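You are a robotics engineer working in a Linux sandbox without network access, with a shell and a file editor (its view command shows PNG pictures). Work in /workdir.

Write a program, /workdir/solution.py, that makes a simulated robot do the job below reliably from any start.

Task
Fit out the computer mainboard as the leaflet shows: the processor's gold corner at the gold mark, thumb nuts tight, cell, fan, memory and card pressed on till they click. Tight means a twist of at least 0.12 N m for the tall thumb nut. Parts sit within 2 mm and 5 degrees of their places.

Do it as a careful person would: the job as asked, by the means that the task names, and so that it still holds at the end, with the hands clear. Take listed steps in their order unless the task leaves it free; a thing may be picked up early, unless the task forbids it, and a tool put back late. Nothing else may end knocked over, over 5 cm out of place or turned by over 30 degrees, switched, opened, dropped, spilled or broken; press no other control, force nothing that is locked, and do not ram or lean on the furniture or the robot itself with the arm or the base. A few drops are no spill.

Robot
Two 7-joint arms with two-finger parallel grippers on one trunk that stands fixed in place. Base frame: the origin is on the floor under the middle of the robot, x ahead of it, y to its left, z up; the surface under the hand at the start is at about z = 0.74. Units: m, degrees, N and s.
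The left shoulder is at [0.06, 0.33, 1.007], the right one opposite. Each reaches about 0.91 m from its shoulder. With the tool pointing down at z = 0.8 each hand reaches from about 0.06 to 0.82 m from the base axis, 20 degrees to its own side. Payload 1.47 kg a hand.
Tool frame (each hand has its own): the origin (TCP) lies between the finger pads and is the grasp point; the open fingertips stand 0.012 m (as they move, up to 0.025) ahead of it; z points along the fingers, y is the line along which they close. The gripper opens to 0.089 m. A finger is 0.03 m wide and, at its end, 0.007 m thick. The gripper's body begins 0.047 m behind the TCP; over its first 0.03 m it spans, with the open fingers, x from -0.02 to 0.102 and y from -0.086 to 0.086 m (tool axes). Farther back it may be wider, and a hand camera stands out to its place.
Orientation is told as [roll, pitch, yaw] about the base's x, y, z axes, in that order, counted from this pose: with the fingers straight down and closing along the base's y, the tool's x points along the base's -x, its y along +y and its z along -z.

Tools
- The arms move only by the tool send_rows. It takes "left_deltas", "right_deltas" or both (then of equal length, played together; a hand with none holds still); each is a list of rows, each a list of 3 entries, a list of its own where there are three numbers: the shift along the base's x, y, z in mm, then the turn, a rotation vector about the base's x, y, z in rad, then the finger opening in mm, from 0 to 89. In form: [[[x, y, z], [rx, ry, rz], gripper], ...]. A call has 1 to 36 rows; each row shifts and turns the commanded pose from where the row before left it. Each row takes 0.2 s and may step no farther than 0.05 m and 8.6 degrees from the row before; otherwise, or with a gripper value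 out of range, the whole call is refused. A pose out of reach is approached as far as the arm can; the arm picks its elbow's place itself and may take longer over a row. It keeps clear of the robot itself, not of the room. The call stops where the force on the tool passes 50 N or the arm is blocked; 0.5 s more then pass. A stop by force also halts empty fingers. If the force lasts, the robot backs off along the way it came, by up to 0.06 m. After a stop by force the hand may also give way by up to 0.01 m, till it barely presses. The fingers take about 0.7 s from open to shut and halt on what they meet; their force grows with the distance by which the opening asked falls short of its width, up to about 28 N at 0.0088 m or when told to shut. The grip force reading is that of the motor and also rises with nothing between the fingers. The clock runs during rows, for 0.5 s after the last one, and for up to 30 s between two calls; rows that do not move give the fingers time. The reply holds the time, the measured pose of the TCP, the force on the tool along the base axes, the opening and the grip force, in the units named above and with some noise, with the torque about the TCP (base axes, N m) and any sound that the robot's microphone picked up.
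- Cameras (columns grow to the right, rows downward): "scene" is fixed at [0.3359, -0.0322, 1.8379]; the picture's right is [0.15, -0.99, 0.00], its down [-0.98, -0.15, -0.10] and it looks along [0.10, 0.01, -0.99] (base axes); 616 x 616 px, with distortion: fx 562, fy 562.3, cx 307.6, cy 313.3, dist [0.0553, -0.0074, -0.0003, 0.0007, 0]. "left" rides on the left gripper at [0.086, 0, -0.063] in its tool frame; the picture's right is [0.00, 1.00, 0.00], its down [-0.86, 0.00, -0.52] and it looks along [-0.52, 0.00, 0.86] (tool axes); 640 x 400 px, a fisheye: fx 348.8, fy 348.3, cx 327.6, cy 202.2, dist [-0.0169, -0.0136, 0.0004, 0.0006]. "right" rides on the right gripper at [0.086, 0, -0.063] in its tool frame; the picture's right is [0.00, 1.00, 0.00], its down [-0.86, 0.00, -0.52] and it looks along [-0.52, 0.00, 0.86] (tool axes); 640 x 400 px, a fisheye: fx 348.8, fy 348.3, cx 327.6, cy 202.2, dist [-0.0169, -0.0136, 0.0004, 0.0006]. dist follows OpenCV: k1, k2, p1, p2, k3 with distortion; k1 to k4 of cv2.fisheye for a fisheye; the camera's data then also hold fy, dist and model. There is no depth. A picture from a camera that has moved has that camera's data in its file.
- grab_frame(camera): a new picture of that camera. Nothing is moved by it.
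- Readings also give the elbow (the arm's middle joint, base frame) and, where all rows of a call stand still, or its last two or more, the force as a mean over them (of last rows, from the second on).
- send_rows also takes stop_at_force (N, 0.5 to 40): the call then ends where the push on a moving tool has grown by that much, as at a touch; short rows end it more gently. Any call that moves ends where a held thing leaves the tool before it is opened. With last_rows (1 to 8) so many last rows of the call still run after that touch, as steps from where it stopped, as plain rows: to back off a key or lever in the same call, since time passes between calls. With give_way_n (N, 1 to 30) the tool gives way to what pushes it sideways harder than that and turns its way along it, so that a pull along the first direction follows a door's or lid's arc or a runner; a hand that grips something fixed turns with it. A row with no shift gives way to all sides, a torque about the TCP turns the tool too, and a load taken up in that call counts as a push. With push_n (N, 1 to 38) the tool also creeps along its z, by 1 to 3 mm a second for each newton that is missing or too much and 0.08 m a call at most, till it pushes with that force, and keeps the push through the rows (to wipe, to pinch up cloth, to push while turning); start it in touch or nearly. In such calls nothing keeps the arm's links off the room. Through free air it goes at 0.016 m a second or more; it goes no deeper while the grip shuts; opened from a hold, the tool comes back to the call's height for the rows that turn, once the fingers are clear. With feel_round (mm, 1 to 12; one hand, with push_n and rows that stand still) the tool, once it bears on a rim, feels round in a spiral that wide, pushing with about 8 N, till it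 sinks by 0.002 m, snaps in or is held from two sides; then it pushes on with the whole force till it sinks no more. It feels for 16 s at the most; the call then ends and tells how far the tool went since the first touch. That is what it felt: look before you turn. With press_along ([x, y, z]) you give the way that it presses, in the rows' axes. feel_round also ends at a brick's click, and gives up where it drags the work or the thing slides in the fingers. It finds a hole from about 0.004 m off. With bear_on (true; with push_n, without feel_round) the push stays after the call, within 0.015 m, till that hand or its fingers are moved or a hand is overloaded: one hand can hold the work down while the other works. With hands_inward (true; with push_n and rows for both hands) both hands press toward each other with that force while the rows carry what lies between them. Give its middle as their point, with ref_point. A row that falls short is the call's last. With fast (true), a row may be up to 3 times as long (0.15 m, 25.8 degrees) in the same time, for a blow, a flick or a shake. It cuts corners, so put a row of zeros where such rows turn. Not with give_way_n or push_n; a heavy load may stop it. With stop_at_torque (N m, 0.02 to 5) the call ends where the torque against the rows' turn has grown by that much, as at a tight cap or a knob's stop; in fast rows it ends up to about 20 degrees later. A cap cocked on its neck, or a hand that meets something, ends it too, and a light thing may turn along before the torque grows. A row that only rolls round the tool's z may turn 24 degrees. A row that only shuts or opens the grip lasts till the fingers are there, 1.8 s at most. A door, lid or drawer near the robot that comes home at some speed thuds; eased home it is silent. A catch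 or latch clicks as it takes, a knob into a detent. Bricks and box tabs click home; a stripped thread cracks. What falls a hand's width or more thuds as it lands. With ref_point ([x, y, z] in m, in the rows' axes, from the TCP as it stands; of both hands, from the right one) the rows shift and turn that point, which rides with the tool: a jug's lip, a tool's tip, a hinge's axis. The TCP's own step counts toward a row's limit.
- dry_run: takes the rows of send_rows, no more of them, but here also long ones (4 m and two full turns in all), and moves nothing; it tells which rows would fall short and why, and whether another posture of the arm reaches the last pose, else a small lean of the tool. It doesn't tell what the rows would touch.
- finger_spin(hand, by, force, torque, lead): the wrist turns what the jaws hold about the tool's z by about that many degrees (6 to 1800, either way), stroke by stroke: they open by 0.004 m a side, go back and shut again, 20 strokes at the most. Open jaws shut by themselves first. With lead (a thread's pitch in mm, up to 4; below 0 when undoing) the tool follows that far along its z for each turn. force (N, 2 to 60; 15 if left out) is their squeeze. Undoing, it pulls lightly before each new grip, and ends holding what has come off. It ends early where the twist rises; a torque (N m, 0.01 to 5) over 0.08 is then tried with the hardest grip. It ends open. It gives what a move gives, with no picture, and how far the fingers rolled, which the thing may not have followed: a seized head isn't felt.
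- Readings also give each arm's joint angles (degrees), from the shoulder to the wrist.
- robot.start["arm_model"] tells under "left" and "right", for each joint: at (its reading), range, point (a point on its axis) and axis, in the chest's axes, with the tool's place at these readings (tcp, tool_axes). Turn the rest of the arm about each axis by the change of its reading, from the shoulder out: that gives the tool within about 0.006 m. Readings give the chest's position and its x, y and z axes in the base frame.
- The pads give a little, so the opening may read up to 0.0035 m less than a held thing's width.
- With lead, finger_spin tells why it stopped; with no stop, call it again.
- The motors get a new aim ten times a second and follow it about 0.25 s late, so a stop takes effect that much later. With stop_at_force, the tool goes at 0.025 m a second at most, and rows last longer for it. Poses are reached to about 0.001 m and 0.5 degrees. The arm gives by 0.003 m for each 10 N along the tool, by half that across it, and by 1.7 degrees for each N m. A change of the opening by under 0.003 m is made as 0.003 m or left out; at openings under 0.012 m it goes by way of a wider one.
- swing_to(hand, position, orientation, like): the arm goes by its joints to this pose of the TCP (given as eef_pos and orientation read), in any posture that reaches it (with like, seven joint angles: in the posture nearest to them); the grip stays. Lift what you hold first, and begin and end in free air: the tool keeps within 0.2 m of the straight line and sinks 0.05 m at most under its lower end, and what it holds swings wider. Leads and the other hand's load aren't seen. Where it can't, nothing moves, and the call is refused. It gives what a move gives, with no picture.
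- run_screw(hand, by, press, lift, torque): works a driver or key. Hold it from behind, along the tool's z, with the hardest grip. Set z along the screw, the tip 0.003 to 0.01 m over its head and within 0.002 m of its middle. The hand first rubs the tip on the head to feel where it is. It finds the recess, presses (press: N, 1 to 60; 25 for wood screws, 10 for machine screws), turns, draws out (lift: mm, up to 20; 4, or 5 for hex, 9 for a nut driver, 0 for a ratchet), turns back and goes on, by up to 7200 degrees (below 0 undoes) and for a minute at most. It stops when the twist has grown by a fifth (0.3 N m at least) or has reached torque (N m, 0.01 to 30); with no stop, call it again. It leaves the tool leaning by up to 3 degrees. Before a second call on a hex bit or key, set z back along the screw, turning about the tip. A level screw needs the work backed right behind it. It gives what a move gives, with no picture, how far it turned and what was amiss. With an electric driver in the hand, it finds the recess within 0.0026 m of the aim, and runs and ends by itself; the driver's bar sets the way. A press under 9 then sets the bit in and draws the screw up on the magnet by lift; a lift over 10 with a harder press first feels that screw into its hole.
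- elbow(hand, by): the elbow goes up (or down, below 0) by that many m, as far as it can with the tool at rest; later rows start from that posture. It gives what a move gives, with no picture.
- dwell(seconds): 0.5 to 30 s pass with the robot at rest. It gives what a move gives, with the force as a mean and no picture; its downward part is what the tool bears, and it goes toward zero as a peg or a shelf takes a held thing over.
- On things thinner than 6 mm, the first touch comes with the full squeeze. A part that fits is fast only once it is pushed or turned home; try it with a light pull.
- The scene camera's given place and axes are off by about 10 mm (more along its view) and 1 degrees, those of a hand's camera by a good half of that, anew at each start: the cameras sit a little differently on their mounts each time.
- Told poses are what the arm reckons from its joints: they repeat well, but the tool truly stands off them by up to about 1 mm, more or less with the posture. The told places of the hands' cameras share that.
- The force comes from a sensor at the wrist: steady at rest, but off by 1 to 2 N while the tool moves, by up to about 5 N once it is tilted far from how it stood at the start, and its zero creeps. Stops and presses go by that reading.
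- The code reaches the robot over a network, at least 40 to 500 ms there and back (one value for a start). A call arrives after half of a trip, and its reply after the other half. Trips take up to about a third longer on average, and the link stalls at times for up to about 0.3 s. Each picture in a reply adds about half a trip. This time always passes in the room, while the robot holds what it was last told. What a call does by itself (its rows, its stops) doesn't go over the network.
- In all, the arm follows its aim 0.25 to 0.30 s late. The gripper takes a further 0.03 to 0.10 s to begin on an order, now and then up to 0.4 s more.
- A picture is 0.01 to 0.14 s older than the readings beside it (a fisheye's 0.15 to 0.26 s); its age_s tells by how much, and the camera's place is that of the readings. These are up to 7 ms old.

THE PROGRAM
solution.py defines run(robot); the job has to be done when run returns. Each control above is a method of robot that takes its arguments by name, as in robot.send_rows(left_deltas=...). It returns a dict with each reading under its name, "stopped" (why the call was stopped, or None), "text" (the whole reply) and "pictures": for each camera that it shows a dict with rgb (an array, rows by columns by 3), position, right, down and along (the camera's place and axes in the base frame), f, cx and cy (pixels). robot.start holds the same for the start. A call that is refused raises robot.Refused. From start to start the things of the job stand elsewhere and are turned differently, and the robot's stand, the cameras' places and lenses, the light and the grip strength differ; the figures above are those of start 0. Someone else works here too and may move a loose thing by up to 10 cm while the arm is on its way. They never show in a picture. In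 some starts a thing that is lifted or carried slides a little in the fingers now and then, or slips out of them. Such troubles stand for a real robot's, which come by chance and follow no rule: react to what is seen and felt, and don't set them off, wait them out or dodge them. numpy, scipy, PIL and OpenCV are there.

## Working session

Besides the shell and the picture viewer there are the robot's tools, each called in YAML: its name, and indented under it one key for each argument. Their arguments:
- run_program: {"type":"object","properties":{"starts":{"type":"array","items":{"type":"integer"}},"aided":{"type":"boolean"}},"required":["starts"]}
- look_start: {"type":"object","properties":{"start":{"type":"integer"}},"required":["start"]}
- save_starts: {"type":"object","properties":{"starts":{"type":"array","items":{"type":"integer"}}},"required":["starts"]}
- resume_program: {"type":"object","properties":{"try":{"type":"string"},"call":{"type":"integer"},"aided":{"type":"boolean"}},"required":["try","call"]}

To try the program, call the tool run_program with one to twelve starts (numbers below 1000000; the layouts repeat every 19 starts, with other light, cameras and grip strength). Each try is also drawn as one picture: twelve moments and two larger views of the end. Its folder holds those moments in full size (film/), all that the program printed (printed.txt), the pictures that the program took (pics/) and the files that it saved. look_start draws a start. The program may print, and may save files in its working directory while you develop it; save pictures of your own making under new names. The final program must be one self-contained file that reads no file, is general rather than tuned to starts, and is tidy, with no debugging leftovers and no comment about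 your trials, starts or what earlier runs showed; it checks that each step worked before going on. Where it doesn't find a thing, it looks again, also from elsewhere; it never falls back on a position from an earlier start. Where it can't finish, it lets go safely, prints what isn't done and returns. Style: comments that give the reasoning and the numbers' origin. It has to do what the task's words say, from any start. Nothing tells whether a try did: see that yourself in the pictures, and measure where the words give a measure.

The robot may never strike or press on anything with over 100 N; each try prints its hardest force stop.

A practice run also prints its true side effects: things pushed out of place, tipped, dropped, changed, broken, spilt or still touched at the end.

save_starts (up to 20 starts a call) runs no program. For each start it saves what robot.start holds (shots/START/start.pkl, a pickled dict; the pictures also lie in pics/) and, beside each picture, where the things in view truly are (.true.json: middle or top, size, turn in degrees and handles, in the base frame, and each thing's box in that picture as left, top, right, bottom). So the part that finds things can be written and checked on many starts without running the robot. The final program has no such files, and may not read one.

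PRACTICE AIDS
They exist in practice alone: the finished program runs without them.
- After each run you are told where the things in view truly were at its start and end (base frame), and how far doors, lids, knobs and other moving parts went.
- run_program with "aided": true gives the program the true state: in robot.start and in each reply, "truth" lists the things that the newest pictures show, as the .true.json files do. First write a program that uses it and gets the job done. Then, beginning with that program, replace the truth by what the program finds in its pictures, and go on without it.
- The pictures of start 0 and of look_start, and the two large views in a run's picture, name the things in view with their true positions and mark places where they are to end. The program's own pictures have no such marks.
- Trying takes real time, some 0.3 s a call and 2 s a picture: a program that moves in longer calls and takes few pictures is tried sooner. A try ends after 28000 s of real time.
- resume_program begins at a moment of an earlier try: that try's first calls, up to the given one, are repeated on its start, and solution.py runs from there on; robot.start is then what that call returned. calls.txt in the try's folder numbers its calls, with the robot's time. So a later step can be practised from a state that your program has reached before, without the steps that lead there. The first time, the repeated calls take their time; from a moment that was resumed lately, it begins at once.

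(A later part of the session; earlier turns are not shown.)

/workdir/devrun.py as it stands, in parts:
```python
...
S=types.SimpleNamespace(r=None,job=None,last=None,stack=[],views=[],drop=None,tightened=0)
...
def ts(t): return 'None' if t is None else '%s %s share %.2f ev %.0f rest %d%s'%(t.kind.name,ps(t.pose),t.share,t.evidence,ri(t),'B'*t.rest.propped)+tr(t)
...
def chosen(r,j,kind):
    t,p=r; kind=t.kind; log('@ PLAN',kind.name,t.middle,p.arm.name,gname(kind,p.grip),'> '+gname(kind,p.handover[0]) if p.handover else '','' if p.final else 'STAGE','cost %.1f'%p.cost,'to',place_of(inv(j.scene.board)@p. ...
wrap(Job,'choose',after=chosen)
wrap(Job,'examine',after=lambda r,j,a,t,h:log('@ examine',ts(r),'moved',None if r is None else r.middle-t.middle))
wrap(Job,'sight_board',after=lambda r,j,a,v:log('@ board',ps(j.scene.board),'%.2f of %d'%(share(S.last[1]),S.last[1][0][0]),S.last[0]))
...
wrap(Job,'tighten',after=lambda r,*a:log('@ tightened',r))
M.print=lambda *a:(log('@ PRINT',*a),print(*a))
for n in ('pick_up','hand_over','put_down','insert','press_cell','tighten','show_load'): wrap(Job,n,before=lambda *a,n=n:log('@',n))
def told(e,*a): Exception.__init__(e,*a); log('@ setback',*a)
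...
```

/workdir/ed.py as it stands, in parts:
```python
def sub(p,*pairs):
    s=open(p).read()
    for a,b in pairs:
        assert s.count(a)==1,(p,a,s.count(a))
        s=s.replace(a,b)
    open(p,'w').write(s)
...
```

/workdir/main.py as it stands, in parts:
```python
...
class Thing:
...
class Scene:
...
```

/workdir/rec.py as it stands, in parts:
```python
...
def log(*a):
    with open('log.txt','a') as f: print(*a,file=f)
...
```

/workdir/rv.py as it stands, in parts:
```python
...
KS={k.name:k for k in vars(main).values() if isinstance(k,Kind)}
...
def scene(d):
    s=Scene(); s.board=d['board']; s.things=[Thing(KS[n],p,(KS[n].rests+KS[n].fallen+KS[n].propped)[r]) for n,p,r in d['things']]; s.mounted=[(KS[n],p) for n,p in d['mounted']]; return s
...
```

```bash
cd /workdir && sed -n 1,330p src/80_job.py
```

```text
# ---------------------------------------------------------------------------
# The job
# ---------------------------------------------------------------------------


class Seat:
    """Where the parts of a kind go on the board, and four heights of their foot there: clear of
    all that is in the way, low enough to have entered, where it is let go, and at home.
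    A part that is pressed home while it is held gets at most this push (N)."""

    def __init__(self, places, clear, entered, release, home, push=0):
        self.places = [np.array(place, float) for place in places]
        self.clear, self.entered, self.release, self.home, self.push = clear, entered, release, home, push


# In the leaflet's order. The heights come from lowering each part till it touches. The fan clicks
# at about 19 N, a stick at 12 to 19 N and the card at 5 N; from 27 N on, they slide in the fingers.
SEATS = {
    PROCESSOR: Seat([SOCKET], 8, 6.8, 3.1, 3.1),
    CELL: Seat([HOLDER], 7, 4.2, 2.2, 1),
    SPACER: Seat(STUDS, 28.5, 20, 4, 0),
    SINK: Seat([SOCKET], 24, 12, 7.4, 7.4),
    NUT: Seat(STUDS, 28.5, 22, 18.7, 13.7),
    FAN: Seat([SOCKET], 49, 44.5, 41, 41, push=30),
    STICK: Seat([(x, 21.4) for x in MEMORY_SLOTS], 15, 10.5, 1, 1, push=21),
    CARD: Seat([(-22, CARD_SLOT)], 12, 5, 0.7, 0.7, push=21),
}

# Big and plain things come first, so that they are blanked out when the small ones are sought.
SEARCH_ORDER = LEAFLET, PEG_MAT, CLIP_MAT, STICK, CARD, FAN, SINK, PROCESSOR, NUT, CELL, SPACER
# Small parts are first sought within this distance of the peg mat, on which they are laid out.
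NEAR_PEG_MAT = {PROCESSOR: 120, NUT: 270, CELL: 110, SPACER: 280}
CONVINCING = 8  # the least evidence for a find

# Places for the hand cameras that together cover the table. The fingers hide a part of each
# picture, so when something is missing, the table is looked over again from shifted places.
SURVEY = np.array([(740, 60), (770, 400), (600, 360), (440, 420), (440, 270), (360, 120),
                   (750, -270), (600, -240), (470, -270), (440, -180), (360, -40)])
SURVEY_SHIFTS = np.array([(50, -70), (-60, 70), (0, 0)])
OVER_THE_BOARD = (-25, 75), (-25, -75), (-100, 0)  # from its middle; they look behind all its tall parts
PERCHES = 4, 16, 24, 34, 46, 58, 72  # heights over the table at which a fallen part may come to rest

# Offsets (mm) at which a part is tried in turn; the seats take a part from about 0.7 mm off.
TRIALS = [(0, 0), (0, 0), (0, 0), *circle(0, 0, 0.9, 4), *circle(0, 0, 1.8, 6)]
ATTEMPTS = 16  # for each part

PITCH = 0.8  # mm a turn; the studs are M5


class Unfinished(Exception):
    """The job can't go on."""


class Job:
    def __init__(self, robot):
        self.scene = Scene()
        self.arms = left, right = Arm(robot, 'left'), Arm(robot, 'right')
        left.partner, right.partner = right, left
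        self.free = {kind: list(seat.places) for kind, seat in SEATS.items()}  # the places not yet filled
        self.doubted = []  # finds that a closer look didn't bear out
        self.lost = []  # things to be looked for, each where it was last known to be
        self.upset = set()  # the kinds of which one may have toppled
        self.fumbles = 0  # grips that have failed in a row
        self.board_views = {}  # the board as it looked before the present kind of part was brought to it

    # -- Getting about --------------------------------------------------------

    def room(self, arm, tools):
        """The least room round the hand and its load at each of these poses."""
        obstacles = np.concatenate([self.scene.solids(), arm.partner.solids_at(arm.partner.pose)])
        return gaps(arm.solids_at(np.asarray(tools)), obstacles).min((1, 2))

    def travel(self, arm, goal):
        """Goes up, swings across at the least height that leaves room all the way, and comes down."""
        ways = []
        for z in np.arange(min(arm.pose[2, 3], goal[2, 3], 1080), 1100, 20):
            start = arm.raised(arm.pose, z)
            first, last = arm.chain.solve([start, arm.raised(goal, z)])
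            if np.isfinite(last).all():
                path = np.linspace(np.where(np.isnan(first), arm.joints, first), last, 30)
                ways.append((self.room(arm, arm.chain.forward(path)[0]).min(), start, path))
                if ways[-1][0] > 14:
                    break
        room, start, path = max(ways, key=lambda way: way[0], default=(0, None, None))
        if room > 3 and apart(start, arm.pose)[0] > 1:
            arm.move(start)
        # The robot refuses a swing that strays far from the straight line; a third of it doesn't.
        if room <= 3 or not (arm.swing(path[-1]) or all(map(arm.swing, path[9::10]))):
            raise Setback(f'the {arm.name} arm has no free way')
        arm.move(goal)

    def park(self, arm):
        if apart(arm.pose, arm.parking)[0] > 10:
            self.travel(arm, arm.parking)

    def look_down(self, x, y, z=1000.0, arm=None):
        """A picture from over this place, or from as near as the arm on that side gets."""
        arm = arm or self.arms[bool(y < 0)]
        self.park(arm.partner)
        arm.jaws = 20.0  # at this opening the fingers hide the least
        # Farther to the right, the forearm would come near the wall beside the table.
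        self.travel(arm, arm.raised(overhead(np.clip(x, 330, 780), np.clip(y, -300, 560), z), 0))
        return arm.look()

    def looks(self, places, z=1000.0, arm=None):
        """Pictures from over those of these places that can be got to, each under its place's number."""
        views = {}
        for number, place in enumerate(places):
            with contextlib.suppress(Setback):
                views[number] = self.look_down(*place, z, arm)
        return views

    # -- Calibrating ----------------------------------------------------------

    def calibrate(self, arm):
        """Finds the board, and from it how the camera really sits on this hand."""
        side = 1 if arm.name == 'left' else -1
        for x, y in (560, 30 + 40 * side), (660, 30 + 40 * side), (620, 30 - 60 * side), (520, 30 + 160 * side):
            with contextlib.suppress(Setback):
                if self.calibrate_from(arm, self.look_down(x, y, 1080, arm)):
                    return
        raise Unfinished('the mainboard was not found')

    def calibrate_from(self, arm, overview):
        board = board_in(overview)
        if board is None:
            return False
        views, sightings = [overview], [(overview.tool, inv(overview.pose) @ board)]
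        arm.camera.mount, board = hand_and_eye(sightings, levelled(board))
        self.scene.board = levelled(board)
        # Turning the tool tells where the camera sits, and shifting it tells how it is turned.
        for yaw, aside in (45, 35), (130, -35), (-130, 35), (-45, -35):
            out = board[:2, 3] + (-25, aside) - arm.chain.shoulder[:2]
            place = arm.chain.shoulder[:2] + out * min(1, 660 / norm(out))
            with contextlib.suppress(Setback):
                self.travel(arm, shift(*place, TABLE_Z + TRAY + 95) @ hand(np.degrees(np.arctan2(out[1], out[0])) + yaw))
            view = arm.look()
            seen = board_near(view, board, 24)
            if seen is not None:
                views.append(view)
                sightings.append((view.tool, inv(view.pose) @ seen))
                arm.camera.mount, board = hand_and_eye(sightings, board)
        if len(views) < 4:
            return False
        # The pictures tell heights to only about 2 mm; a touch tells them far better.
        too_high = self.touch_table(arm, bare_spots(views, board)) - TABLE_Z
        board, agreement = polish(arm.camera, views, shift(z=too_high) @ levelled(board))
        if agreement > 0.6:
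            arm.camera.balance = arm.camera.balance * colour_balance(views, board)
            arm.count_heights_from(too_high)
            self.scene.board = levelled(board)
        return agreement > 0.6

    def touch_table(self, arm, spots):
        """The table's height as this arm reads it."""
        for spot in spots[:30:6]:
            arm.jaws = 0.0
            touching = shift(*spot) @ hand(0) @ shift(z=-tip_z(0))
            self.travel(arm, shift(z=60) @ touching)
            if not arm.steer(shift(z=5) @ touching, pace=3, stop_at_force=5):
                arm.send(arm.still(12), push_n=4)
            height = arm.pose[2, 3] - tip_z(0)
            arm.move(shift(z=60) @ touching)
            if abs(height - TABLE_Z) < 2.5:  # else something lies there; the cell is the thinnest, at 3.2 mm
                return height
        return TABLE_Z

    # -- Keeping track of things ----------------------------------------------

    def missing(self, kind):
        return (len(self.free[kind]) if kind in SEATS else 1) > len(self.scene.loose(kind))

    def note(self, thing):
        """Adds a find to the scene if it is convincing, and tells whether it is."""
        convincing = thing is not None and thing.evidence > CONVINCING
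        if convincing:
            self.scene.things.append(self.scene.settle(thing) if thing.kind in SEATS else thing)
        return convincing

    def find(self, kind, views, areas):
        """Finds one more such thing on the table, in the first of these areas that has one."""
        known = self.scene.known() + [thing for thing in self.doubted if thing.kind is kind]
        rests = kind.fallen if kind in self.upset else kind.rests
        return any(self.note(search(kind, rests, views, self.scene.floor, known, *area)) for area in areas)

    def look_over_board(self):
        return self.looks(self.scene.board[:2, 3] + OVER_THE_BOARD, arm=self.arms[0])

    def find_propped(self, kind, views, known, centre, radius):
        """Finds such a part at whatever height and slant it has come to rest."""
        return self.note(best_of(search(kind, kind.propped, views, level(TABLE_Z + height), known, centre, radius) for height in PERCHES))

    def find_on_board(self, kind):
        """Finds such a part on or beside the board, where it is told from the clutter by being new."""
        views = [view.since(self.board_views[number], TABLE_Z + TRAY)
                 for number, view in self.look_over_board().items() if number in self.board_views]
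        known = [thing for thing in self.scene.known() + self.doubted if thing.kind is kind]
        return self.find_propped(kind, views, known, place_of(self.scene.board), 190)

    def survey(self, places):
        """Looks the table over from these places, and finds whatever is missing from the scene."""
        views = self.looks(places).values()
        board = place_of(self.scene.board)
        for kind in SEARCH_ORDER:
            areas = [(board + (190, 0, 0), 200)] if kind is LEAFLET else [(board, 700)]
            if kind in NEAR_PEG_MAT:
                areas[:0] = [(place_of(mat.pose), NEAR_PEG_MAT[kind] + more)
                             for mat in self.scene.loose(PEG_MAT) for more in (0, 150)]
            while self.missing(kind) and self.find(kind, views, areas):
                pass

    def seek(self, thing):
        """Looks for a thing that is no longer where it was, and may have fallen or rolled away."""
        kind, place = thing.kind, thing.middle
        self.upset.add(kind)
        if self.missing(kind) and norm(place[:2] - self.scene.board[:2, 3]) < 170:
            self.find_on_board(kind)
        if self.missing(kind):
            views = self.looks(place[:2] + [(-20, 50), (-20, -50)], 980).values()
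            if not self.find(kind, views, [(place, 60), (place, 150), (place, 260)]):
                known = [thing for thing in self.scene.known() + self.doubted if thing.kind in (kind, MAINBOARD)]
                self.find_propped(kind, views, known, place, 100)

    def close_ups(self, arm, tool):
        """Pictures from beside this grip and from over it, where the hand then stays."""
        self.park(arm.partner)
        hover = shift(z=HOVER) @ tool
        beside = (tool @ shift(*aside, -70) for aside in ((0, 45), (0, -45), (30, 0), (-30, 0)))
        self.travel(arm, next((pose for pose in beside if arm.reaches(pose)[0] and self.room(arm, [pose])[0] > 10), hover))
        views = [arm.look()]
        arm.move(shift(z=max(0, arm.aim[2, 3] - hover[2, 3])) @ hover, hover)
        return views + [arm.look()]

    def examine(self, arm, thing, tool):
        """Looks closely at the thing that is to be taken with this grip, and returns it as it really lies."""
        kind, views = thing.kind, self.close_ups(arm, tool)
        self.scene.things.remove(thing)
        known, floor, rests = self.scene.known(), self.scene.floor, kind.fallen if thing.rest.flat else kind.rests
        # What lies awkwardly shows differently from each side, so the pictures of it are gathered.
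        older = thing.views if thing.looks or thing.rest.flat else []
        if thing.rest.propped:
            alike_ones = [other for other in known if other.kind is kind]
            seen = search(kind, kind.propped, views, level(thing.foot[2]), alike_ones, thing.foot, CLOSE_BY, thing, older)
        else:
            seen = search(kind, rests, views, floor, known, thing.foot, CLOSE_BY, thing, older)
        lately = share([matches(view, kind.shape, inv(view.pose) @ seen.pose) for view in seen.views[:2]]) if seen else 0
        if lately < 0.6:
            # Someone may have moved it, by 100 mm at the most.
            far = search(kind, rests, views, floor, known, thing.foot, 130)
            moved = far and far.share > max(0.55, lately) and not (seen and alike(far, seen))
            seen = far if moved else seen if lately > 0.8 * kind.share else None
        if not seen:
            self.doubted.append(thing)
            self.lost.append(thing)
            raise Setback(f'the {kind.name} is not where it was')
        seen.looks = thing.looks + 1
        self.scene.things.append(self.scene.settle(seen))
        return seen

    def sight_board(self, arm, view):
        """Brings the board's pose up to date from this picture."""
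        bare = view.without(self.scene.fitted() + ([arm.held] if arm.load else []))
        board = levelled(self.scene.board)
        seen, agreement = refine(BOARD, [bare], board, [5, 5, 0.5, 0.1, 0.1, 3], (10, 6, 4, 3, 2))
        if agreement < 0.4:
            seen = board_near(bare, board, 110)
            if seen is None:
                raise Setback('the mainboard does not show where it was')
        self.scene.board = seen

    def sight_load(self, arm, own, foreign=None):
        """Brings the held thing's pose in the hand up to date, from this hand's picture and perhaps
        one of the other's. Returns the thing's pose as that other arm reckons it, since the two
        differ by about a millimetre."""
        shape, pads = arm.load.kind.shape, shift(z=tip_z(arm.grip.width) - 4)
        foreign = foreign and foreign.without([arm], 0)

        def fit(x, z, pitch):
            def in_tool(change):
                return pads @ step(change[:6] + (x, 0, z, 0, pitch, 0)) @ inv(pads) @ arm.load.pose

            sightings = [(own, shape, lambda change: inv(arm.camera.mount) @ in_tool(change))]
            if foreign:
                sightings.append((foreign, shape, lambda change: inv(foreign.pose) @ shift(*change[6:]) @ arm.pose @ in_tool(change)))
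            # The pads leave the thing free to slide and turn only in their own plane.
            change, counts = adjust(sightings, [1.5, 0.3, 2 if foreign else 0.7, 0.4, 2, 0.4, 0.8, 0.8, 0.8])
            return share(counts) - 0.03 * any((x, z, pitch)), in_tool(change), shift(*change[6:])

        # One picture can't tell a slide along the fingers from one across them; two can, even a long one.
        slides = [(0, 0, 0), *(5 * np.eye(3)), *(-5 * np.eye(3))] if foreign else [(0, 0, 0)]
        _, arm.load.pose, mismatch = max((fit(*slide) for slide in slides), key=lambda found: found[0])
        return mismatch @ arm.held.pose

    def show_load(self, arm):
        """Holds the part upright before the other hand's camera, which sees from the side how it sits."""
        helper, side = arm.partner, 1 if arm.name == 'right' else -1
        tool = turn(z=-yaw_of(inv(arm.load.pose))) @ inv(arm.load.pose)
        tool[:3, 3] = 450, -30 * side, 865
        self.travel(arm, tool)
        helper.jaws = 20.0
        self.travel(helper, shift(450, 95 * side, 840) @ hand(-90 * side, 65))
        self.sight_load(arm, arm.look(), helper.look())
        helper.move(helper.aim @ shift(z=-40))
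        self.park(helper)

    # -- Taking a part --------------------------------------------------------

    def easiest(self, things, only_aside=False):
        """Of these parts the one with the easiest plan, and that plan, or None."""
        best = None
        for thing in things:
            places = np.array([shift(*place, SEATS[thing.kind].release) for place in self.free[thing.kind]])
            plan = plan_for(self.scene, self.arms, thing, places, only_aside)
            if plan and (not best or plan.cost < best[1].cost):
                best = thing, plan
            if best and best[1].cost < DETOUR:
                break
        return best

    def choose(self, kind):
        """The part of this kind that is easiest to fit, or else one that is in its way, and its
        plan. Without a plan, the part is to be nudged."""
        for again, offset in enumerate([None, *SURVEY_SHIFTS]):
            if again:
                # What can't even be nudged may be a false find, so at first it is passed over.
                self.doubted = self.doubted + self.scene.loose(kind) if again == 1 else []
                self.scene.things = [thing for thing in self.scene.things if thing.kind is not kind]
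                if kind in self.upset:
```

```bash
cd /workdir && sed -n 331,640p src/80_job.py
```

```text
                    self.find_on_board(kind)
                if self.missing(kind):
                    self.survey(SURVEY + offset)
            parts = self.scene.loose(kind)
            best = self.easiest(parts)
            if best and self.fumbles < 3:
                return best
            for part in [best[0]] if best else parts:
                if nudge_for(self.scene, self.arms, part):
                    return part, None
            neighbours = [thing for thing in self.scene.things if self.free.get(thing.kind) and thing.kind is not kind
                          and any(gaps(thing.solids, part.solids).min() < 35 for part in parts)]
            best = best or self.easiest(neighbours, only_aside=True)
            if best:
                return best
        raise Unfinished(f'the {kind.name} lies where neither hand can take it' if parts else f'no {kind.name} was found')

    def nudge(self, thing):
        """Pushes the thing a little way, unless it has first to be looked at closely."""
        arm, arm.jaws, first, last = nudge_for(self.scene, self.arms, thing)
        if not thing.looks:
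            self.examine(arm, thing, first)
            return
        self.park(arm.partner)
        self.travel(arm, shift(z=HOVER) @ first)
        self.scene.things.remove(thing)
        self.scene.snags.append(first)
        self.lost.append(thing)
        self.fumbles = 0
        if not arm.steer(first, pace=2, stop_at_force=4):
            arm.steer(last, pace=1.5, stop_at_force=5)
        arm.move(shift(*2 * unit(place_of(first) - place_of(last))) @ arm.pose, shift(z=HOVER) @ arm.pose, pace=10)

    def pick_up(self, thing, plan):
        arm, grip, kind = plan.arm, plan.grip, thing.kind
        arm.jaws = grip.open
        seen = self.examine(arm, thing, plan.start @ grip.pose)
        part = Thing(kind, kind.aligned(seen.pose, plan.start))
        distance, angle = apart(part.pose, plan.start)
        obstacles = self.scene.solids(but=seen)
        free = np.isfinite(effort(arm, np.array([part.pose @ grip.pose]), gripper(grip.open, grip.width), obstacles)[0])
        if not free and distance < min(seen.looks, 3) and angle < 8 * min(seen.looks, 2):
            part.pose = plan.start  # in a tight place, the planned grip is as good as the picture
        elif not free or distance > 8 or angle > 15:
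            self.fumbles += seen.looks > 2
            raise Setback(f'the {kind.name} lies otherwise than it seemed')
        self.scene.things.remove(seen)
        tool = part.pose @ grip.pose
        blocked = arm.steer(shift(z=HOVER - 10) @ tool) or arm.steer(shift(z=8) @ tool, pace=3, stop_at_force=5)
        if not blocked and arm.steer(shift(z=-1.5 * grip.feel) @ tool, pace=0.6, stop_at_force=3):
            blocked = arm.pose[2, 3] > tool[2, 3] + 3
            arm.move(shift(z=0.5) @ arm.pose)
        # No part weighs more than 2 N, so one that holds the hand back is caught on something.
        if blocked or not arm.take_hold(part, grip) or arm.move(shift(z=20) @ arm.aim, pace=4, stop_at_force=10):
            arm.release(grip.open)
            arm.move(shift(z=HOVER) @ tool)
            self.scene.snags.append(tool)
            self.lost.append(seen)
            self.fumbles += 1
            raise Setback(f'the fingers did not get hold of the {kind.name}')
        self.fumbles = 0
        arm.move(shift(z=HOVER - 20) @ arm.aim)

    def hand_over(self, giver, hold, given, taken):
        kind, taker = giver.load.kind, giver.partner
        self.travel(giver, given @ inv(giver.load.pose))
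        self.sight_load(giver, giver.look())
        taker.jaws = hold.open
        tool = kind.aligned(giver.held.pose, taken) @ hold.pose
        self.travel(taker, tool @ shift(z=-80))
        taker.move(tool @ shift(z=-30))
        part = Thing(kind, kind.aligned(self.sight_load(giver, giver.look(), taker.look()), taken))
        tool = part.pose @ hold.pose
        taker.steer(tool @ shift(z=-20))
        if taker.steer(tool, pace=1.5, stop_at_force=5) or not taker.take_hold(part, hold):
            taker.set_jaws(hold.open)
            raise Setback(f'the {taker.name} hand did not get hold of the {kind.name}')
        giver.release(giver.grip.open)
        giver.move(giver.aim @ shift(z=-30), pace=10)
        self.sight_load(taker, taker.look(), giver.look())
        giver.move(giver.aim @ shift(z=-50))
        self.park(giver)

    def put_down(self, arm, goal):
        """Lays the held thing on the table at this pose."""
        self.park(arm.partner)
        self.travel(arm, shift(z=HOVER) @ goal @ inv(arm.load.pose))
        self.sight_load(arm, arm.look())
        tool = goal @ inv(arm.load.pose)
        if not arm.steer(shift(z=8) @ tool, pace=3, stop_at_force=5):
            arm.steer(shift(z=-4) @ tool, pace=0.7, stop_at_force=3)
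        self.lost.append(arm.held)  # it may yet roll or topple
        arm.leave(arm.grip.open)

    # -- Fitting a part -------------------------------------------------------

    def insert(self, arm, place):
        """Lowers the held part into its seat, given as a pose on the board, and lets go."""
        kind = arm.load.kind
        seat = SEATS[kind]

        def tool(height, offset=(0, 0)):
            return self.scene.board @ shift(*offset, height - place[2, 3]) @ place @ inv(arm.load.pose)

        def foot():
            return (inv(self.scene.board) @ arm.held.pose)[2, 3]

        def sight():
            view = arm.look()
            self.sight_board(arm, view)
            self.sight_load(arm, view)

        doubtful = kind is STICK  # it is so long that a degree of tilt, which one camera misses, jams it
        for trial, offset in enumerate(TRIALS):
            if doubtful:
                self.show_load(arm)
                if trial and self.room_for_hand(arm, tool(seat.release)) < -1.5:
                    raise Setback(f'the {kind.name} has slid too far in the fingers')
            if doubtful or not trial:
                self.travel(arm, tool(seat.clear + 25))
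                sight()
            arm.move(tool(seat.clear + 12))
            arm.steer(tool(seat.clear + 7))
            sight()
            arm.steer(tool(seat.clear + 3, offset))
            arm.steer(tool(seat.clear, offset))
            arm.steer(tool((seat.entered if seat.push else seat.release) - 1, offset), pace=0.7, stop_at_force=4)
            entered = foot() < seat.entered
            if entered and (not seat.push or arm.press(seat.push)):
                arm.leave(arm.grip.release)
                return
            arm.move(shift(z=seat.clear + 3 - foot()) @ arm.pose, pace=3)
            doubtful = entered or trial % 4 == 1
        raise Setback(f'the {kind.name} does not go in')

    def room_for_hand(self, arm, tool):
        return gaps(solids(tool, gripper(arm.opening)), self.scene.solids()).min()

    def press_cell(self, arm, home):
        """The fingers that hold the cell would land on its holder, so it is pressed with their tips."""
        ways = choices([arm], CELL, [self.scene.board @ home], FINGERTIPS, self.scene.solids())
        if not ways:
            return False
        (_, grip), (_, cell) = min(ways.items(), key=lambda way: way[1][0])
        arm.jaws = 0.0
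        self.travel(arm, shift(z=20) @ cell @ grip.pose)
        arm.steer(shift(z=4) @ cell @ grip.pose, pace=3, stop_at_force=5)
        clicked = arm.press(36)  # it clicks at about 20 N
        arm.move(shift(z=HOVER) @ cell @ grip.pose)
        return clicked

    def stroke_for(self, nut):
        """The arm and the tool's poses, 7.5 degrees apart and clockwise, for the best stroke at this nut."""
        best = np.inf, None, None, None
        turns = np.array([turn(z=-angle) for angle in np.arange(0, 360, 7.5)])
        for arm, grip in itertools.product(self.arms, (grip for grip in GRIPS[NUT] if grip.use == FIT)):
            tools = nut @ turns @ grip.pose
            cost = effort(arm, tools, gripper(grip.open, grip.width), self.scene.solids())
            for first, count in itertools.product(range(len(turns)), (29, 23, 17, 13, 9, 6)):
                run = (first + np.arange(count)) % len(turns)
                total = cost[run].max() + grip.cost + 60 / count + (arm.pose[2, 3] > 950)
                if total < best[0]:
                    best = total, arm, grip, tools[run]
        if best[1] is None:
            raise Unfinished('neither hand can turn the thumb nut')
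        return best[1:]

    def tighten(self, home):
        """Runs the nut down its stud and tightens it. The fingers stay at the height of its home."""
        arm, grip, tools = self.stroke_for(self.scene.board @ home)
        self.park(arm.partner)
        arm.jaws = grip.open
        before = self.scene.board
        self.travel(arm, shift(z=30) @ tools[0])
        self.sight_board(arm, arm.look())
        tools = self.scene.board @ inv(before) @ tools
        arm.steer(shift(z=19) @ tools[0])
        try:
            return not arm.steer(tools[0], pace=1.5, stop_at_force=5) and self.run_down(arm, grip, tools)
        finally:
            arm.release(grip.open)
            arm.move(shift(z=HOVER) @ arm.pose)

    def run_down(self, arm, grip, tools):
        """Turns the nut stroke by stroke, and tells whether the twist has stopped three in a row."""
        upright = tools[0, 2, 2] < -0.999
        turned, stops = 0.0, 0
        while turned < 9 * 360:  # its 5 mm take a little over 6 turns
            arm.set_jaws(grip.shut)
            if abs(arm.opening - grip.width) > 3.5:
                return False
            # The twist is asked with a margin, and slowly, as the arm follows its stop 0.25 s late.
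            pace = 3 if stops else 7.5 if not upright else 22.5 if turned < 5 * 360 else 15
            angle = min(7.5 * (len(tools) - 1), 35 * pace)
            start, axis = arm.pose, arm.aim if upright else arm.aim @ inv(grip.pose) @ shift(z=40)
            sinking = angle / 360 * PITCH
            stopped = arm.orbit(axis, -angle, -sinking, int(np.ceil(angle / pace)), stop_at_torque=0.2 if stops else 0.1)
            stops = stops + 1 if stopped else 0
            if stops == 3:
                return True
            if stopped:
                angle = (yaw_of(start) - yaw_of(arm.pose) + 20) % 360 - 20
            turned += angle
            arm.set_jaws(grip.open)
            arm.orbit(arm.aim if upright else axis, angle, sinking, int(np.ceil(abs(angle) / (22.5 if upright else 7.5) + 1e-3)))
            if stopped or apart(arm.pose, tools[0])[0] > 1.2:
                arm.steer(tools[0])
        return False

    def shows_at_home(self, arm, kind, home):
        """Whether the part shows at home, from where the hand is or else from above."""
        x, y, _ = place_of(self.scene.board @ home)
        for look in arm.look, lambda: self.look_down(x - 30, y, 960, arm):
            with contextlib.suppress(Setback):
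                view = look()
                self.sight_board(arm, view)
                wanted = self.scene.board @ home
                pose, agreement = refine(kind.shape, [view], wanted, [1.5, 1.5, 1, 1, 1, 2])
                distance, angle = apart(kind.aligned(pose, wanted), wanted)
                if agreement > 0.4 and distance < 2 and angle < 5:
                    return True
        return False

    def secure(self, arm, kind, home):
        """Does what is left to do to a part that has been let go in its seat, and tells whether it
        is fast there. A click or the twist tells that; otherwise a picture has to."""
        for _ in range(3):
            with contextlib.suppress(Setback):
                if SEATS[kind].push or kind is CELL and self.press_cell(arm, home) or kind is NUT and self.tighten(home):
                    return True
        return self.shows_at_home(arm, kind, home)

    def attempt(self, kind):
        """Fits one more part of this kind and says so, or, if none lies well for that, shifts one."""
        thing, plan = self.choose(kind)
        if not plan:
            self.nudge(thing)
            return False
        self.pick_up(thing, plan)
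        arm, place = plan.arm, inv(self.scene.board) @ plan.goal
        if plan.handover:
            self.hand_over(arm, *plan.handover)
            arm = arm.partner
        if not plan.final:
            self.put_down(arm, plan.goal)
            return False
        self.insert(arm, place)
        home = shift(z=SEATS[kind].home - place[2, 3]) @ place
        if not self.secure(arm, kind, home):
            self.lost.append(Thing(kind, self.scene.board @ home))
            raise Setback(f'the {kind.name} has not stayed in its place')
        self.scene.mounted.append((kind, home))
        self.free[kind] = [free for free in self.free[kind] if norm(free - place[:2, 3]) > 3]
        return True

    def free_hands(self):
        """Draws the hands apart, and lays down what they hold."""
        if apart(*(arm.pose for arm in self.arms))[0] < 150:
            for arm in sorted(self.arms, key=lambda arm: bool(arm.load)):
                arm.move(arm.pose @ shift(z=-60), pace=15)
        for arm in self.arms:
            if arm.load:
                self.put_down(arm, resting_place(self.scene, arm))

    def fit(self, kind):
        """Fits one more part of this kind, whatever goes wrong on the way."""
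        for _ in range(ATTEMPTS):
            try:
                self.free_hands()
                while self.lost:
                    self.seek(self.lost.pop())
                if self.attempt(kind):
                    return
            except Setback as setback:
                print(f'{setback}; trying again')
                if isinstance(setback, Slipped):
                    self.lost.append(setback.thing)
        raise Unfinished(f'the {kind.name} could not be fitted')

    def work(self):
        for arm in reversed(self.arms):
            self.calibrate(arm)
        self.survey(SURVEY)
        for kind in SEATS:
            self.board_views = self.look_over_board()
            while self.free[kind]:
                self.fit(kind)

    def withdraw(self):
        for arm in 2 * self.arms:  # twice, as one arm may bar the other's way
            with contextlib.suppress(Setback):
                self.free_hands()
                self.park(arm)


def run(robot):
    job = Job(robot)
    try:
        job.work()
    except Unfinished as reason:
        undone = ', '.join(f'{len(free)} x {kind.name}' for kind, free in job.free.items() if free)
        print(f'Stopped, as {reason}. Not done: {undone}')
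    job.withdraw()
```

```bash
cd /workdir && cat ed.py && cat rv.py ob.py e1.py k17.py && cat sm.py st.py && cat lg && cat rec.py dev.py crops.py
```

```text
def sub(p,*pairs):
    s=open(p).read()
    for a,b in pairs:
        assert s.count(a)==1,(p,a,s.count(a))
        s=s.replace(a,b)
    open(p,'w').write(s)
def between(p,a,b,new):
    s=open(p).read(); i=s.index(a); j=s.index(b,i); open(p,'w').write(s[:i]+new+s[j:])
"""views of a development run, rebuilt offline"""
import os
os.environ['OMP_NUM_THREADS']='1'; os.environ['OPENBLAS_NUM_THREADS']='1'
from dev import *
KS={k.name:k for k in vars(main).values() if isinstance(k,Kind)}
def rdir(r):
    a,b=str(r).split('_'); return '/workdir/runs/%03d_start%s'%(int(a),b)
def recs(r):
    out=[]
    with open(rdir(r)+'/views.pkl','rb') as f:
        while True:
            try: out.append(pickle.load(f))
            except EOFError: break
    files=sorted((p for p in glob.glob(rdir(r)+'/pics/*.png') if not os.path.basename(p).startswith('000_')),key=lambda p:int(os.path.basename(p).split('_')[0]))
    for d,p in zip(out,files):
        d['file']=p; assert d['arm'] in p
    return out[:len(files)]
def view(d,mount=None,balance=None):
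    c=Camera(); c.mount=d['mount'] if mount is None else mount; c.balance=d['balance'] if balance is None else balance
    v=View(dict(rgb=np.array(Image.open(d['file']).convert('RGB')),f=d['focus'][0],fy=d['focus'][1],cx=d['centre'][0],cy=d['centre'][1],dist=d['dist']),d['tool'],d['opening'],c)
    v.d=d; return v
def scene(d):
    s=Scene(); s.board=d['board']; s.things=[Thing(KS[n],p,(KS[n].rests+KS[n].fallen+KS[n].propped)[r]) for n,p,r in d['things']]; s.mounted=[(KS[n],p) for n,p in d['mounted']]; return s
def near(R,n): return min(R,key=lambda d:abs(d['n']-n))
class Fake: pass
def arms(r):
    f=Fake(); f.start=pickle.load(open(rdir(r)+'/start.pkl','rb')); return Arm(f,'left'),Arm(f,'right')
def lab(im,t): 
    im=np.ascontiguousarray(im); cv2.putText(im,t,(3,14),0,0.5,(255,255,0)); return im
if __name__=='__main__':
    R=recs(sys.argv[1]); ds=[near(R,int(n)) for n in sys.argv[2:]]
    save('/workdir/v/rv.png',tile([lab(view(d).raw,'%d %s %s'%(d['n'],d['arm'],'/'.join(d['stack']))) for d in ds],2 if len(ds)>1 else 1))
"""on-board search benchmark"""
from aft import *
RUNS=['24_%d'%s for s in (96,97,100,101,104,105,108,109,110,111,112,113)]
FULL={'processor':'processor','cell':'cell','spacer':'spacer','sink':'heat sink','nut':'thumb nut','fan':'fan','stick':'memory stick','card':'card'}
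def triples(name,runs=RUNS):
    for r,n,p,R,best in cases(name,runs):
        now=[d for d in R if n<d['n']<n+14 and 'find_on_board' in d['stack']][:3]
        ref=[d for d in R if d['n']<n and 'look_over_board' in d['stack'] and 'find_on_board' not in d['stack']][-3:]
        if len(now)==3 and len(ref)==3 and best: yield r,n,now,ref,best
"""offline: all examine pairs of a kind"""
from rv import *
NAMES={'processor':'processor','cell':'coin cell','spacer':'nylon spacer','heat sink':'finned heat sink','thumb nut':'tall thumb nut','fan':'square fan','memory stick':'memory stick','card':'network card'}
def cases(kind,runs):
    for r in runs:
        R=recs(r); ex=[d for d in R if d['stack'] and d['stack'][-1]=='examine']
        L=open(rdir(r)+'/log.txt').read().split('\n'); plans=[]; cur=None
        for l in L:
            if l.startswith('@ PLAN'): cur=l
            if l.startswith('#') and ' pic ' in l: plans.append((int(l[1:].split()[0]),cur))
        plans=dict(plans)
        for a,b in zip(ex[::2],ex[1::2]):
            l=plans[a['n']]
            if not l.startswith('@ PLAN '+kind): continue
            mid=np.array(l.split('[')[1].split(']')[0].split(),float); sc=scene(a)
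            t=min(sc.things,key=lambda t:norm(t.middle-mid))
            T=[np.multiply(u['centre'],1000) for u in b['truth'] if u['name']==NAMES[kind]]
            if not T: continue
            yield r,a['n'],[view(a),view(b)],sc,t,np.array(T)
RUNS=['21_4']+['22_%d'%s for s in (0,2,3,7,8,11,12,13)]
if __name__=='__main__':
    kind=sys.argv[1]; ims=[]; E=[]; t0=time.time()
    for r,n,V,sc,t,T in cases(kind,RUNS):
        if norm(T-t.middle,axis=1).min()>12: continue
        s=search(t.kind,t.kind.rests,V,sc.floor,sc.known(but=t),t.foot,CLOSE_BY,t)
        if s is None: print(r,n,'none'); continue
        e=T[norm(T-s.middle,axis=1).argmin()]-s.middle; E.append((norm(e),s.share))
        if norm(e)>2.5:
            print(r,n,e.round(1),'%.2f'%s.share); ims+=[draw(v,[(s.kind.shape,s.pose)],crop=25,size=260,label='%s %d'%(r,n)) for v in V]
    E=np.array(E); print(len(E),'median',np.median(E,0),'>2.5:',(E[:,0]>2.5).sum(),'min share',np.sort(E[:,1])[:6],'%.0fs'%(time.time()-t0))
    if ims: save('v/e1.png',tile(ims[:24],6))
# offline plans for all layouts
from rv import *
PLACES={k:[shift(*p,s.release) for p in s.places] for k,s in SEATS.items()}
def rundir(s): return '/workdir/runs/%03d_start%d'%(19 if s in (1,2,3,5,6,7,8,9) else 20,s)
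def scene_of(s):
    sc=Scene(); A=[Thing(KS[n],shift(z=-0.4)@p,KS[n].rests[r]) for n,p,r in pickle.load(open('/tmp/scene%d.pkl'%s,'rb'))]
    sc.board=levelled(A[0].pose); sc.things=A[1:]
    r=Fake(); r.start=pickle.load(open(rundir(s)+'/start.pkl','rb'))
    return sc,(Arm(r,'left'),Arm(r,'right'))
def gname(kind,g): return 'FOSM'[g.use]+'%d'%g.width+'^%.0f'%(6*(g.cost%(8/6) and g.cost))
def pname(kind,p): return 'NONE' if p is None else '%s%s%s%s %.0f'%(p.arm.name[0].upper(),gname(kind,p.grip),'>'+gname(kind,p.handover[0]) if p.handover else '','' if p.final else '>STAGE',p.cost)
if __name__=='__main__':
  for s in map(int,sys.argv[1:]):
    sc,arms=scene_of(s); o=[]; T=time.time()
    for kind,places in PLACES.items():
        places=list(places); txt=''
        while sc.loose(kind):
            P=[(plan_for(sc,arms,t,np.array(places)),t) for t in sc.loose(kind)]
            p,t=min(P,key=lambda a:a[0].cost if a[0] else 1e9)
            if p is None or p.cost>9: txt+=' '+pname(kind,p)+str(t.middle[:2].round())
            i=0 if not p or not p.final else int(np.argmin([norm(place_of(sc.board@q)-place_of(p.goal)) for q in places]))
            sc.mounted.append((kind,places.pop(i))); sc.things.remove(t)
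        if txt: o.append(kind.name[-5:]+txt)
    print(s,'; '.join(o),'(%.0fs)'%(time.time()-T),flush=True)
import sys,re,glob
# compact story of a run
for a in sys.argv[1:]:
    r,_,s=a.partition('_')
    for f in sorted(glob.glob('runs/%03d_start%s/log.txt'%(int(r),s or '*')),key=lambda p:int(p.split('start')[1].split('/')[0])):
        out=[];n=0
        for l in open(f):
            m=re.match(r'#(\d+)',l)
            if m: n=int(m.group(1))
            if not l.startswith('@'): continue
            l=re.sub(r'\s+',' ',l[2:].strip()); t=None
            if l.startswith('DONE'): t='+'+l[5:].split()[-1]
            elif l.startswith('DROP'): t='\n  #%d DROP '%n+l[5:]
            elif l.startswith('GIVEUP'): t='#%d GIVEUP(%s)\n  '%(n,l[7:].split(' ',1)[1][-32:])
            elif l.startswith('CRASH'): t='CRASH'
            elif l.startswith('END'): t='\n  '+l
            elif l.startswith('put_down'): t='stage'
            elif l.startswith('setback'):
                for k,v in (('otherwise','oth'),('slipped','SLIP#%d'%n),('not where','gone'),('not get hold','nohold'),('does not go in','notin'),('no free way','noway'),('not stayed','notstayed'),('slid too far','slid'),('does not show','noboard')):
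                    if k in l: t=v;break
                else: t='[#%d %s]'%(n,l[8:80])
            if t:
                if out and out[-1][0]==t: out[-1][1]+=1
                else: out.append([t,1])
        print('==',f.split('/')[1],' '.join(t+('x%d'%c if c>1 else '') for t,c in out))
import sys,re
r,s=sys.argv[1].split('_'); lo,hi=int(sys.argv[2]),int(sys.argv[3]); pat=sys.argv[4] if len(sys.argv)>4 else 'DROP|GIVEUP|DONE|setback|PLAN|examine|note|hold|put_down|seek|find'
n=0
for l in open('runs/%03d_start%s/log.txt'%(int(r),s)):
    m=re.match(r'#(\d+)',l)
    if m: n=int(m.group(1))
    elif lo<=n<=hi and re.match('@ ('+pat+')',l):
        l=re.sub(r'\s+',' ',l[2:]).replace('[ ','[').replace(' ]',']').replace('thumb ','').replace('memory ','').replace('setback the ','! ').replace('TRUE-mid','T').replace(' than it seemed','')
        l=re.sub(r' \d+s \d\d:\d\d:\d\d','',l); l=re.sub(r' to \[[^]]*\]','',l)
        print(n,l[:175])
#!/bin/bash
# lg run[_startN] [from] [to]
r=${1%%_*}; s=${1#*_}; [ "$s" = "$1" ] && s='*'
f=$(ls -d /workdir/runs/$(printf %03d $r)_start$s | head -1)/log.txt
grep -v '^#[0-9]* pic' $f | sed -e 's/send_ //; s/ rows / /; s/, /,/g; s/([0-9.]*s)$//; s/ t=[0-9]*//; s/stop_at_force/F/; s/ 0deg//; s/  */ /g; s/\[ /[/g; s/ \]/]/g' | sed -e "${NOQ:-s/ q \[[^]]*\]//}" | grep -E "${G:-.}" | cut -c1-${W:-220} | sed -n "${2:-1},${3:-\$}p"
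import pickle,numpy as np,time
def log(*a):
    with open('log.txt','a') as f: print(*a,file=f)
class Rec:
    """logs the calls of a development run"""
    def __init__(s,robot):
        s.r=robot; s.Refused=robot.Refused; s.start=dict(robot.start); s.n=0; s.pics=0; s.truth=robot.start.get('truth')
        if 'arm_model' not in s.start:
            st=pickle.load(open('/workdir/shots/0/start.pkl','rb')); s.start['arm_model']=st['arm_model']; log('no arm model')
    def __getattr__(s,k):
        f=getattr(s.r,k)
        def call(**kw):
            s.n+=1; t=time.time()
            try: r=f(**kw)
            except s.Refused as e: log('#%d'%s.n,k,'REFUSED',e); raise
            if r.get('truth'): s.truth=r['truth']
            if k=='grab_frame': log('#%d'%s.n,'pic',kw['camera']); return r
            n=kw.get('hand') or ('left' if 'left_deltas' in kw else 'right'); rows=kw.get(n+'_deltas')
            arg={a:b for a,b in kw.items() if 'deltas' not in a and a not in('hand','position','orientation','like')}
            what='%d rows %s %.0fdeg g%.1f'%(len(rows),np.round(np.sum([x[0] for x in rows],0),1),np.degrees(np.linalg.norm(np.sum([x[1] for x in rows],0))),rows[-1][2]) if rows else ''
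            extra=[l for l in r['text'].split('\n') if l and not l.startswith(('left_','right_','chest','clock','stops so','left joints','right joints'))]
            extra=[l.replace('the force on the tool changed by as much as was asked','FORCE').split('; the commanded pose')[0] for l in extra]
            if n+'_eef_pos' in r:
                log('#%d t=%.0f'%(s.n,r['clock']),n[0].upper(),k[:5],what,arg or '','->',np.round(np.array(r[n+'_eef_pos'])*1000,1).tolist(),r[n+'_orientation'],'F',r[n+'_ft_force'],'T',r[n+'_wrist_torque'],'o%.1f'%(r[n+'_opening']*1000),r[n+'_finger_force'],'q',np.round(r[n+'_joint angles']).astype(int).tolist(),extra or '','(%.1fs)'%(time.time()-t))
            else: log('#%d'%s.n,k,extra)
            return r
        return call
import glob,pickle,sys,copy,time
src=''.join(open(f).read() for f in sorted(glob.glob('/workdir/src/*.py')))
open('/workdir/main.py','w').write(src)
sys.path.insert(0,'/workdir')
from main import *
import main
from PIL import Image
np.set_printoptions(precision=2,suppress=True,linewidth=170)
def save(path,im): Image.fromarray(np.ascontiguousarray(np.clip(im,0,255).astype(np.uint8))).save(path)
def tile(ims,cols):
    h=max(i.shape[0] for i in ims); w=max(i.shape[1] for i in ims)
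    W=np.zeros((h*((len(ims)+cols-1)//cols),w*cols,3),np.uint8)
    for j,i in enumerate(ims):
        if i.ndim==2: i=np.dstack([i]*3)
        W[(j//cols)*h:(j//cols)*h+i.shape[0],(j%cols)*w:(j%cols)*w+i.shape[1]]=np.clip(i,0,255)
    return W
def draw(view,items,scale=2,crop=None,size=None,label=''):
    """items: (shape,pose) in base frame; green=match, red=miss"""
    pts=[];res=[]
    for shape,pose in items:
        pieces,px,nr=view.outline(shape,inv(view.pose)@pose)
        if not len(pieces): continue
        off,st=view.edges_near(pieces,px,nr,2); ok=np.clip(st/CLEAR_EDGE-0.5,0,1)*np.clip(2-1.4*np.abs(off),0,1)>0.5
        res.append((px,nr,ok)); pts.append(px)
    x0,y0,x1,y1=0,0,640,400
    if crop is not None and pts:
        P=np.vstack(pts); c=(P.min(0)+P.max(0))/2; h=max((P.max(0)-P.min(0)).max()/2+crop,20)
        x0,y0,x1,y1=int(c[0]-h),int(c[1]-h),int(c[0]-h)+int(2*h),int(c[1]-h)+int(2*h)
    if size: scale=size/(x1-x0)
    M=np.array([[scale,0,-x0*scale],[0,scale,-y0*scale]],float)
    im=cv2.warpAffine(view.raw,M,(int((x1-x0)*scale),int((y1-y0)*scale)),flags=cv2.INTER_CUBIC)
    for px,nr,ok in res:
        for p,n,o in zip(px,nr,ok):
            q=(p-[x0,y0])*scale; t=n[::-1]*[1,-1]*1.5
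            cv2.line(im,tuple(np.int32((q-t)*16)),tuple(np.int32((q+t)*16)),(0,255,0) if o else (255,0,255),1,cv2.LINE_AA,4)
    cv2.putText(im,label,(3,14),0,0.45,(255,255,0))
    return im
from scipy.optimize import least_squares
def fitdims(make,p0,vp,reaches=(4,3,2,2),sig=2.0,fixed=()):
    """make(p)->Shape with constant piece count; vp: list of (view, pose)"""
    p=np.array(p0,float); p0=p.copy(); n0=len(make(p).pieces)
    for reach in reaches:
        S=make(p); base=S.pieces[:,0].copy(); J=[]
        for i in range(len(p)):
            for e in (0.01,-0.01):
                q=p.copy(); q[i]+=e; T=make(q)
                if len(T.pieces)==len(base): break
            J.append((T.pieces[:,0]-base)/e)
        J=np.array(J); key={tuple(pc.ravel()):i for i,pc in enumerate(S.pieces)}
        F=[]
        for v,pose in vp:
            rel=inv(v.pose)@pose; pc,px,nr=v.outline(S,rel)
            if not len(pc): continue
            off,st=v.edges_near(pc,px,nr,reach); ok=st>CLEAR_EDGE; idx=np.array([key[tuple(a.ravel())] for a in pc])[ok]
            F.append((v,rel,idx,(px+off[:,None]*nr)[ok],nr[ok]))
        def f(d):
            P=base+np.einsum('i,inj->nj',d,J)
            return np.concatenate([np.sum((v.pixels(apply(rel,P[idx]))-e)*nr,1) for v,rel,idx,e,nr in F]+[(p+d-p0)/np.where(np.isin(np.arange(len(p)),fixed),0.001,sig)*0.3])
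        r=least_squares(f,np.zeros(len(p)),loss='cauchy',f_scale=0.4); p=p+r.x
    return p,np.median(np.abs(r.fun)),len(r.fun)
def ortho(view,pose,x0,x1,y0,y1,res=0.25,grid=10,label=''):
    """plane z=0 of pose; x right, y up"""
    u,w=np.meshgrid(np.arange(x0,x1,res),np.arange(y1,y0,-res))
    P=apply(inv(view.pose)@pose,np.stack([u,w,0*u],-1)); px=view.pixels(P).astype(np.float32)
    im=cv2.remap(view.raw,px[...,0],px[...,1],cv2.INTER_CUBIC)
    if grid:
        for x in np.arange(np.ceil(x0/grid)*grid,x1,grid):
            for y in np.arange(np.ceil(y0/grid)*grid,y1,grid):
                c=(int(round((x-x0)/res)),int(round((y1-y)/res))); cv2.drawMarker(im,c,(255,0,255) if x and y else (0,255,255),cv2.MARKER_CROSS,4)
    cv2.putText(im,label,(3,14),0,0.45,(255,255,0))
    return im
def zsweep(views,pose,x,y,r,z0,z1,dz=0.2):
    best=[]
    for z in np.arange(z0,z1,dz):
        ps=[ortho(v,pose@shift(z=z),x-r,x+r,y-r,y+r,0.3,0).astype(float) for v in views]
        ps=[p-p.mean((0,1)) for p in ps]; ps=np.array([p.ravel()/norm(p) for p in ps]); n=len(ps)
        best.append((round(((ps@ps.T).sum()-n)/(n*n-n),2),round(z,1)))
    m=max(b[0] for b in best)
    return m,round(np.mean([b[1] for b in best if b[0]==m]),1)
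from rv import *
NM={'processor':'processor','cell':'coin cell','spacer':'nylon spacer','sink':'finned heat sink','nut':'tall thumb nut','fan':'square fan','stick':'memory stick','card':'network card'}
def crop(r,n,name,z=3,near_xy=None,size=(300,225),R=None):
    R=R or recs(r); d=near(R,n); v=view(d); T=[t for t in d['truth'] or [] if t['name']==NM[name]]
    if not T: return lab(cv2.resize(v.raw,size),'%s %d none'%(r,d['n']))
    ref=np.array(near_xy) if near_xy is not None else d['tool'][:2,3]
    t=min(T,key=lambda t:norm(np.multiply(t['centre'][:2],1000)-ref))
    x,y=v.pixels(apply(inv(v.pose),np.multiply(t['centre'],1000)))
    M=np.array([[z,0,size[0]/2-z*x],[0,z,size[1]/2-z*y]],float)
    return lab(cv2.warpAffine(v.raw,M,size,flags=cv2.INTER_CUBIC),'%s %d tilt %s z %d'%(r,d['n'],t.get('tilt'),1000*t['centre'][2]))
def exams(r,lo,hi,R=None):
    return [d['n'] for d in (R or recs(r)) if lo<=d['n']<=hi and 'examine' in d['stack']]
```

```bash
cd /workdir && cat aft.py && python - <<'E'
from ed import *
sub('devrun.py',
("    t,p=r; kind=t.kind; log(","    t,p=r; kind=t.kind\n    if p is None: return log('@ PLAN NUDGE',ts(t),'%.0fs'%S.cpu)\n    log("),
("'moved',None if r is None else r.middle-t.middle))","'moved',r.middle-t.middle,'%.0fs'%S.cpu))"),
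("M.print=lambda *a:(log('@ PRINT',*a),print(*a))","M.print=lambda *a:log('@ PRINT',*a)"),
("'tighten','show_load'):","'tighten','show_load','nudge'):"),
)
sub('rv.py',("def scene(d):\n    s=Scene(); s.board=d['board']; s.things=[Thing(KS[n],p,(KS[n].rests+KS[n].fallen+KS[n].propped)[r]) for n,p,r in d['things']]",
"def rest_of(k,p,r):\n    R=k.rests+k.fallen+k.propped\n    if r<len(k.rests): return R[r]\n    return max(k.propped if r>=len(k.rests)+len(k.fallen) else k.fallen,key=lambda q:(p@inv(q.pose))[2,2])\ndef scene(d):\n    s=Scene(); s.board=d['board']; s.things=[Thing(KS[n],p,rest_of(KS[n],p,r)) for n,p,r in d['things']]"))
E
(for k in processor cell spacer fan; do python e1.py $k; done > /tmp/e1a.txt 2>&1 &) ; for k in "thumb nut" "memory stick"; do python e1.py "$k"; done; sleep 5; cat /tmp/e1a.txt
```

```text
"""after each slip of a kind: where the part truly came to rest, with a crop from the first good view"""
from crops import *
import re
def slips(r):
    n=0;out=[]
    for l in open(rdir(r)+'/log.txt'):
        m=re.match(r'#(\d+)',l)
        if m: n=int(m.group(1))
        m=re.match(r'@ setback the (.*) has slipped',l)
        if m: out.append([n,m.group(1).split()[-1]])
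        m=re.match(r'@ seek [a-z ]*\[(.*)\]',l)
        if m and out and len(out[-1])==2: out[-1].append(np.array(m.group(1).split(),float))
    return [o for o in out if len(o)==3]
def cases(name,runs):
    for r in runs:
        R=recs(r)
        for n,k,p in slips(r):
            if k!=name: continue
            before=[d for d in R if d['n']<n]; after=[d for d in R if n<d['n']<n+40]
            d0=after[0]; known=[apply(q,KS[a].middle) for a,q,_ in d0['things'] if a.endswith(name)]+[apply(d0['board']@q,KS[a].middle) for a,q in d0['mounted'] if a.endswith(name)]
            best=None
            for d in after:
                v=view(d)
                for t in d['truth'] or []:
                    c=np.multiply(t['centre'],1000)
                    if t['name']==NM[name] and all(norm(c-q)>8 for q in known) and v.shows(apply(inv(v.pose),c[None]),30)[0] and best is None: best=d,t,c
                if best: break
            yield r,n,p,R,best
if __name__=='__main__':
    runs=['24_%d'%s for s in (96,97,100,101,104,105,108,109,110,111,112,113)] if len(sys.argv)<4 else ['%s_%s'%(sys.argv[3],p.split('start')[1]) for p in sorted(glob.glob('runs/%03d_*'%int(sys.argv[3])))]
    ims=[]
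    for r,n,p,R,best in cases(sys.argv[1],runs):
        if not best: print(r,n,'not seen'); continue
        d,t,c=best; print(r,n,'from',apply(inv(d['board']),p).round(),'to',apply(inv(d['board']),c).round(),'tilt',t.get('tilt'),'roll %.0f'%norm(c[:2]-p[:2]))
        ims.append(crop(r,d['n'],sys.argv[1],float(sys.argv[2]),c[:2],(250,200),R))
    save('v/a.png',tile(ims,5))
22_2 529 [ 1.3 -0.7  2.1] 0.73
22_3 633 [ 0.6  2.8 -3.5] 0.87
22_8 358 [ 1.4 -1.   3. ] 0.88
62 median [0.93 0.71] >2.5: 3 min share [0.56 0.57 0.58 0.58 0.58 0.58] 44s
16 median [0.81 0.67] >2.5: 0 min share [0.46 0.51 0.55 0.64 0.65 0.66] 12s
9 median [0.65 0.84] >2.5: 0 min share [0.82 0.82 0.82 0.83 0.84 0.84] 5s
9 median [0.66 1.  ] >2.5: 0 min share [0.98 1.   1.   1.   1.   1.  ] 2s
36 median [0.54 0.92] >2.5: 0 min share [0.88 0.88 0.89 0.89 0.89 0.89] 7s
8 median [0.88 0.96] >2.5: 0 min share [0.93 0.93 0.94 0.96 0.96 0.97] 2s
```

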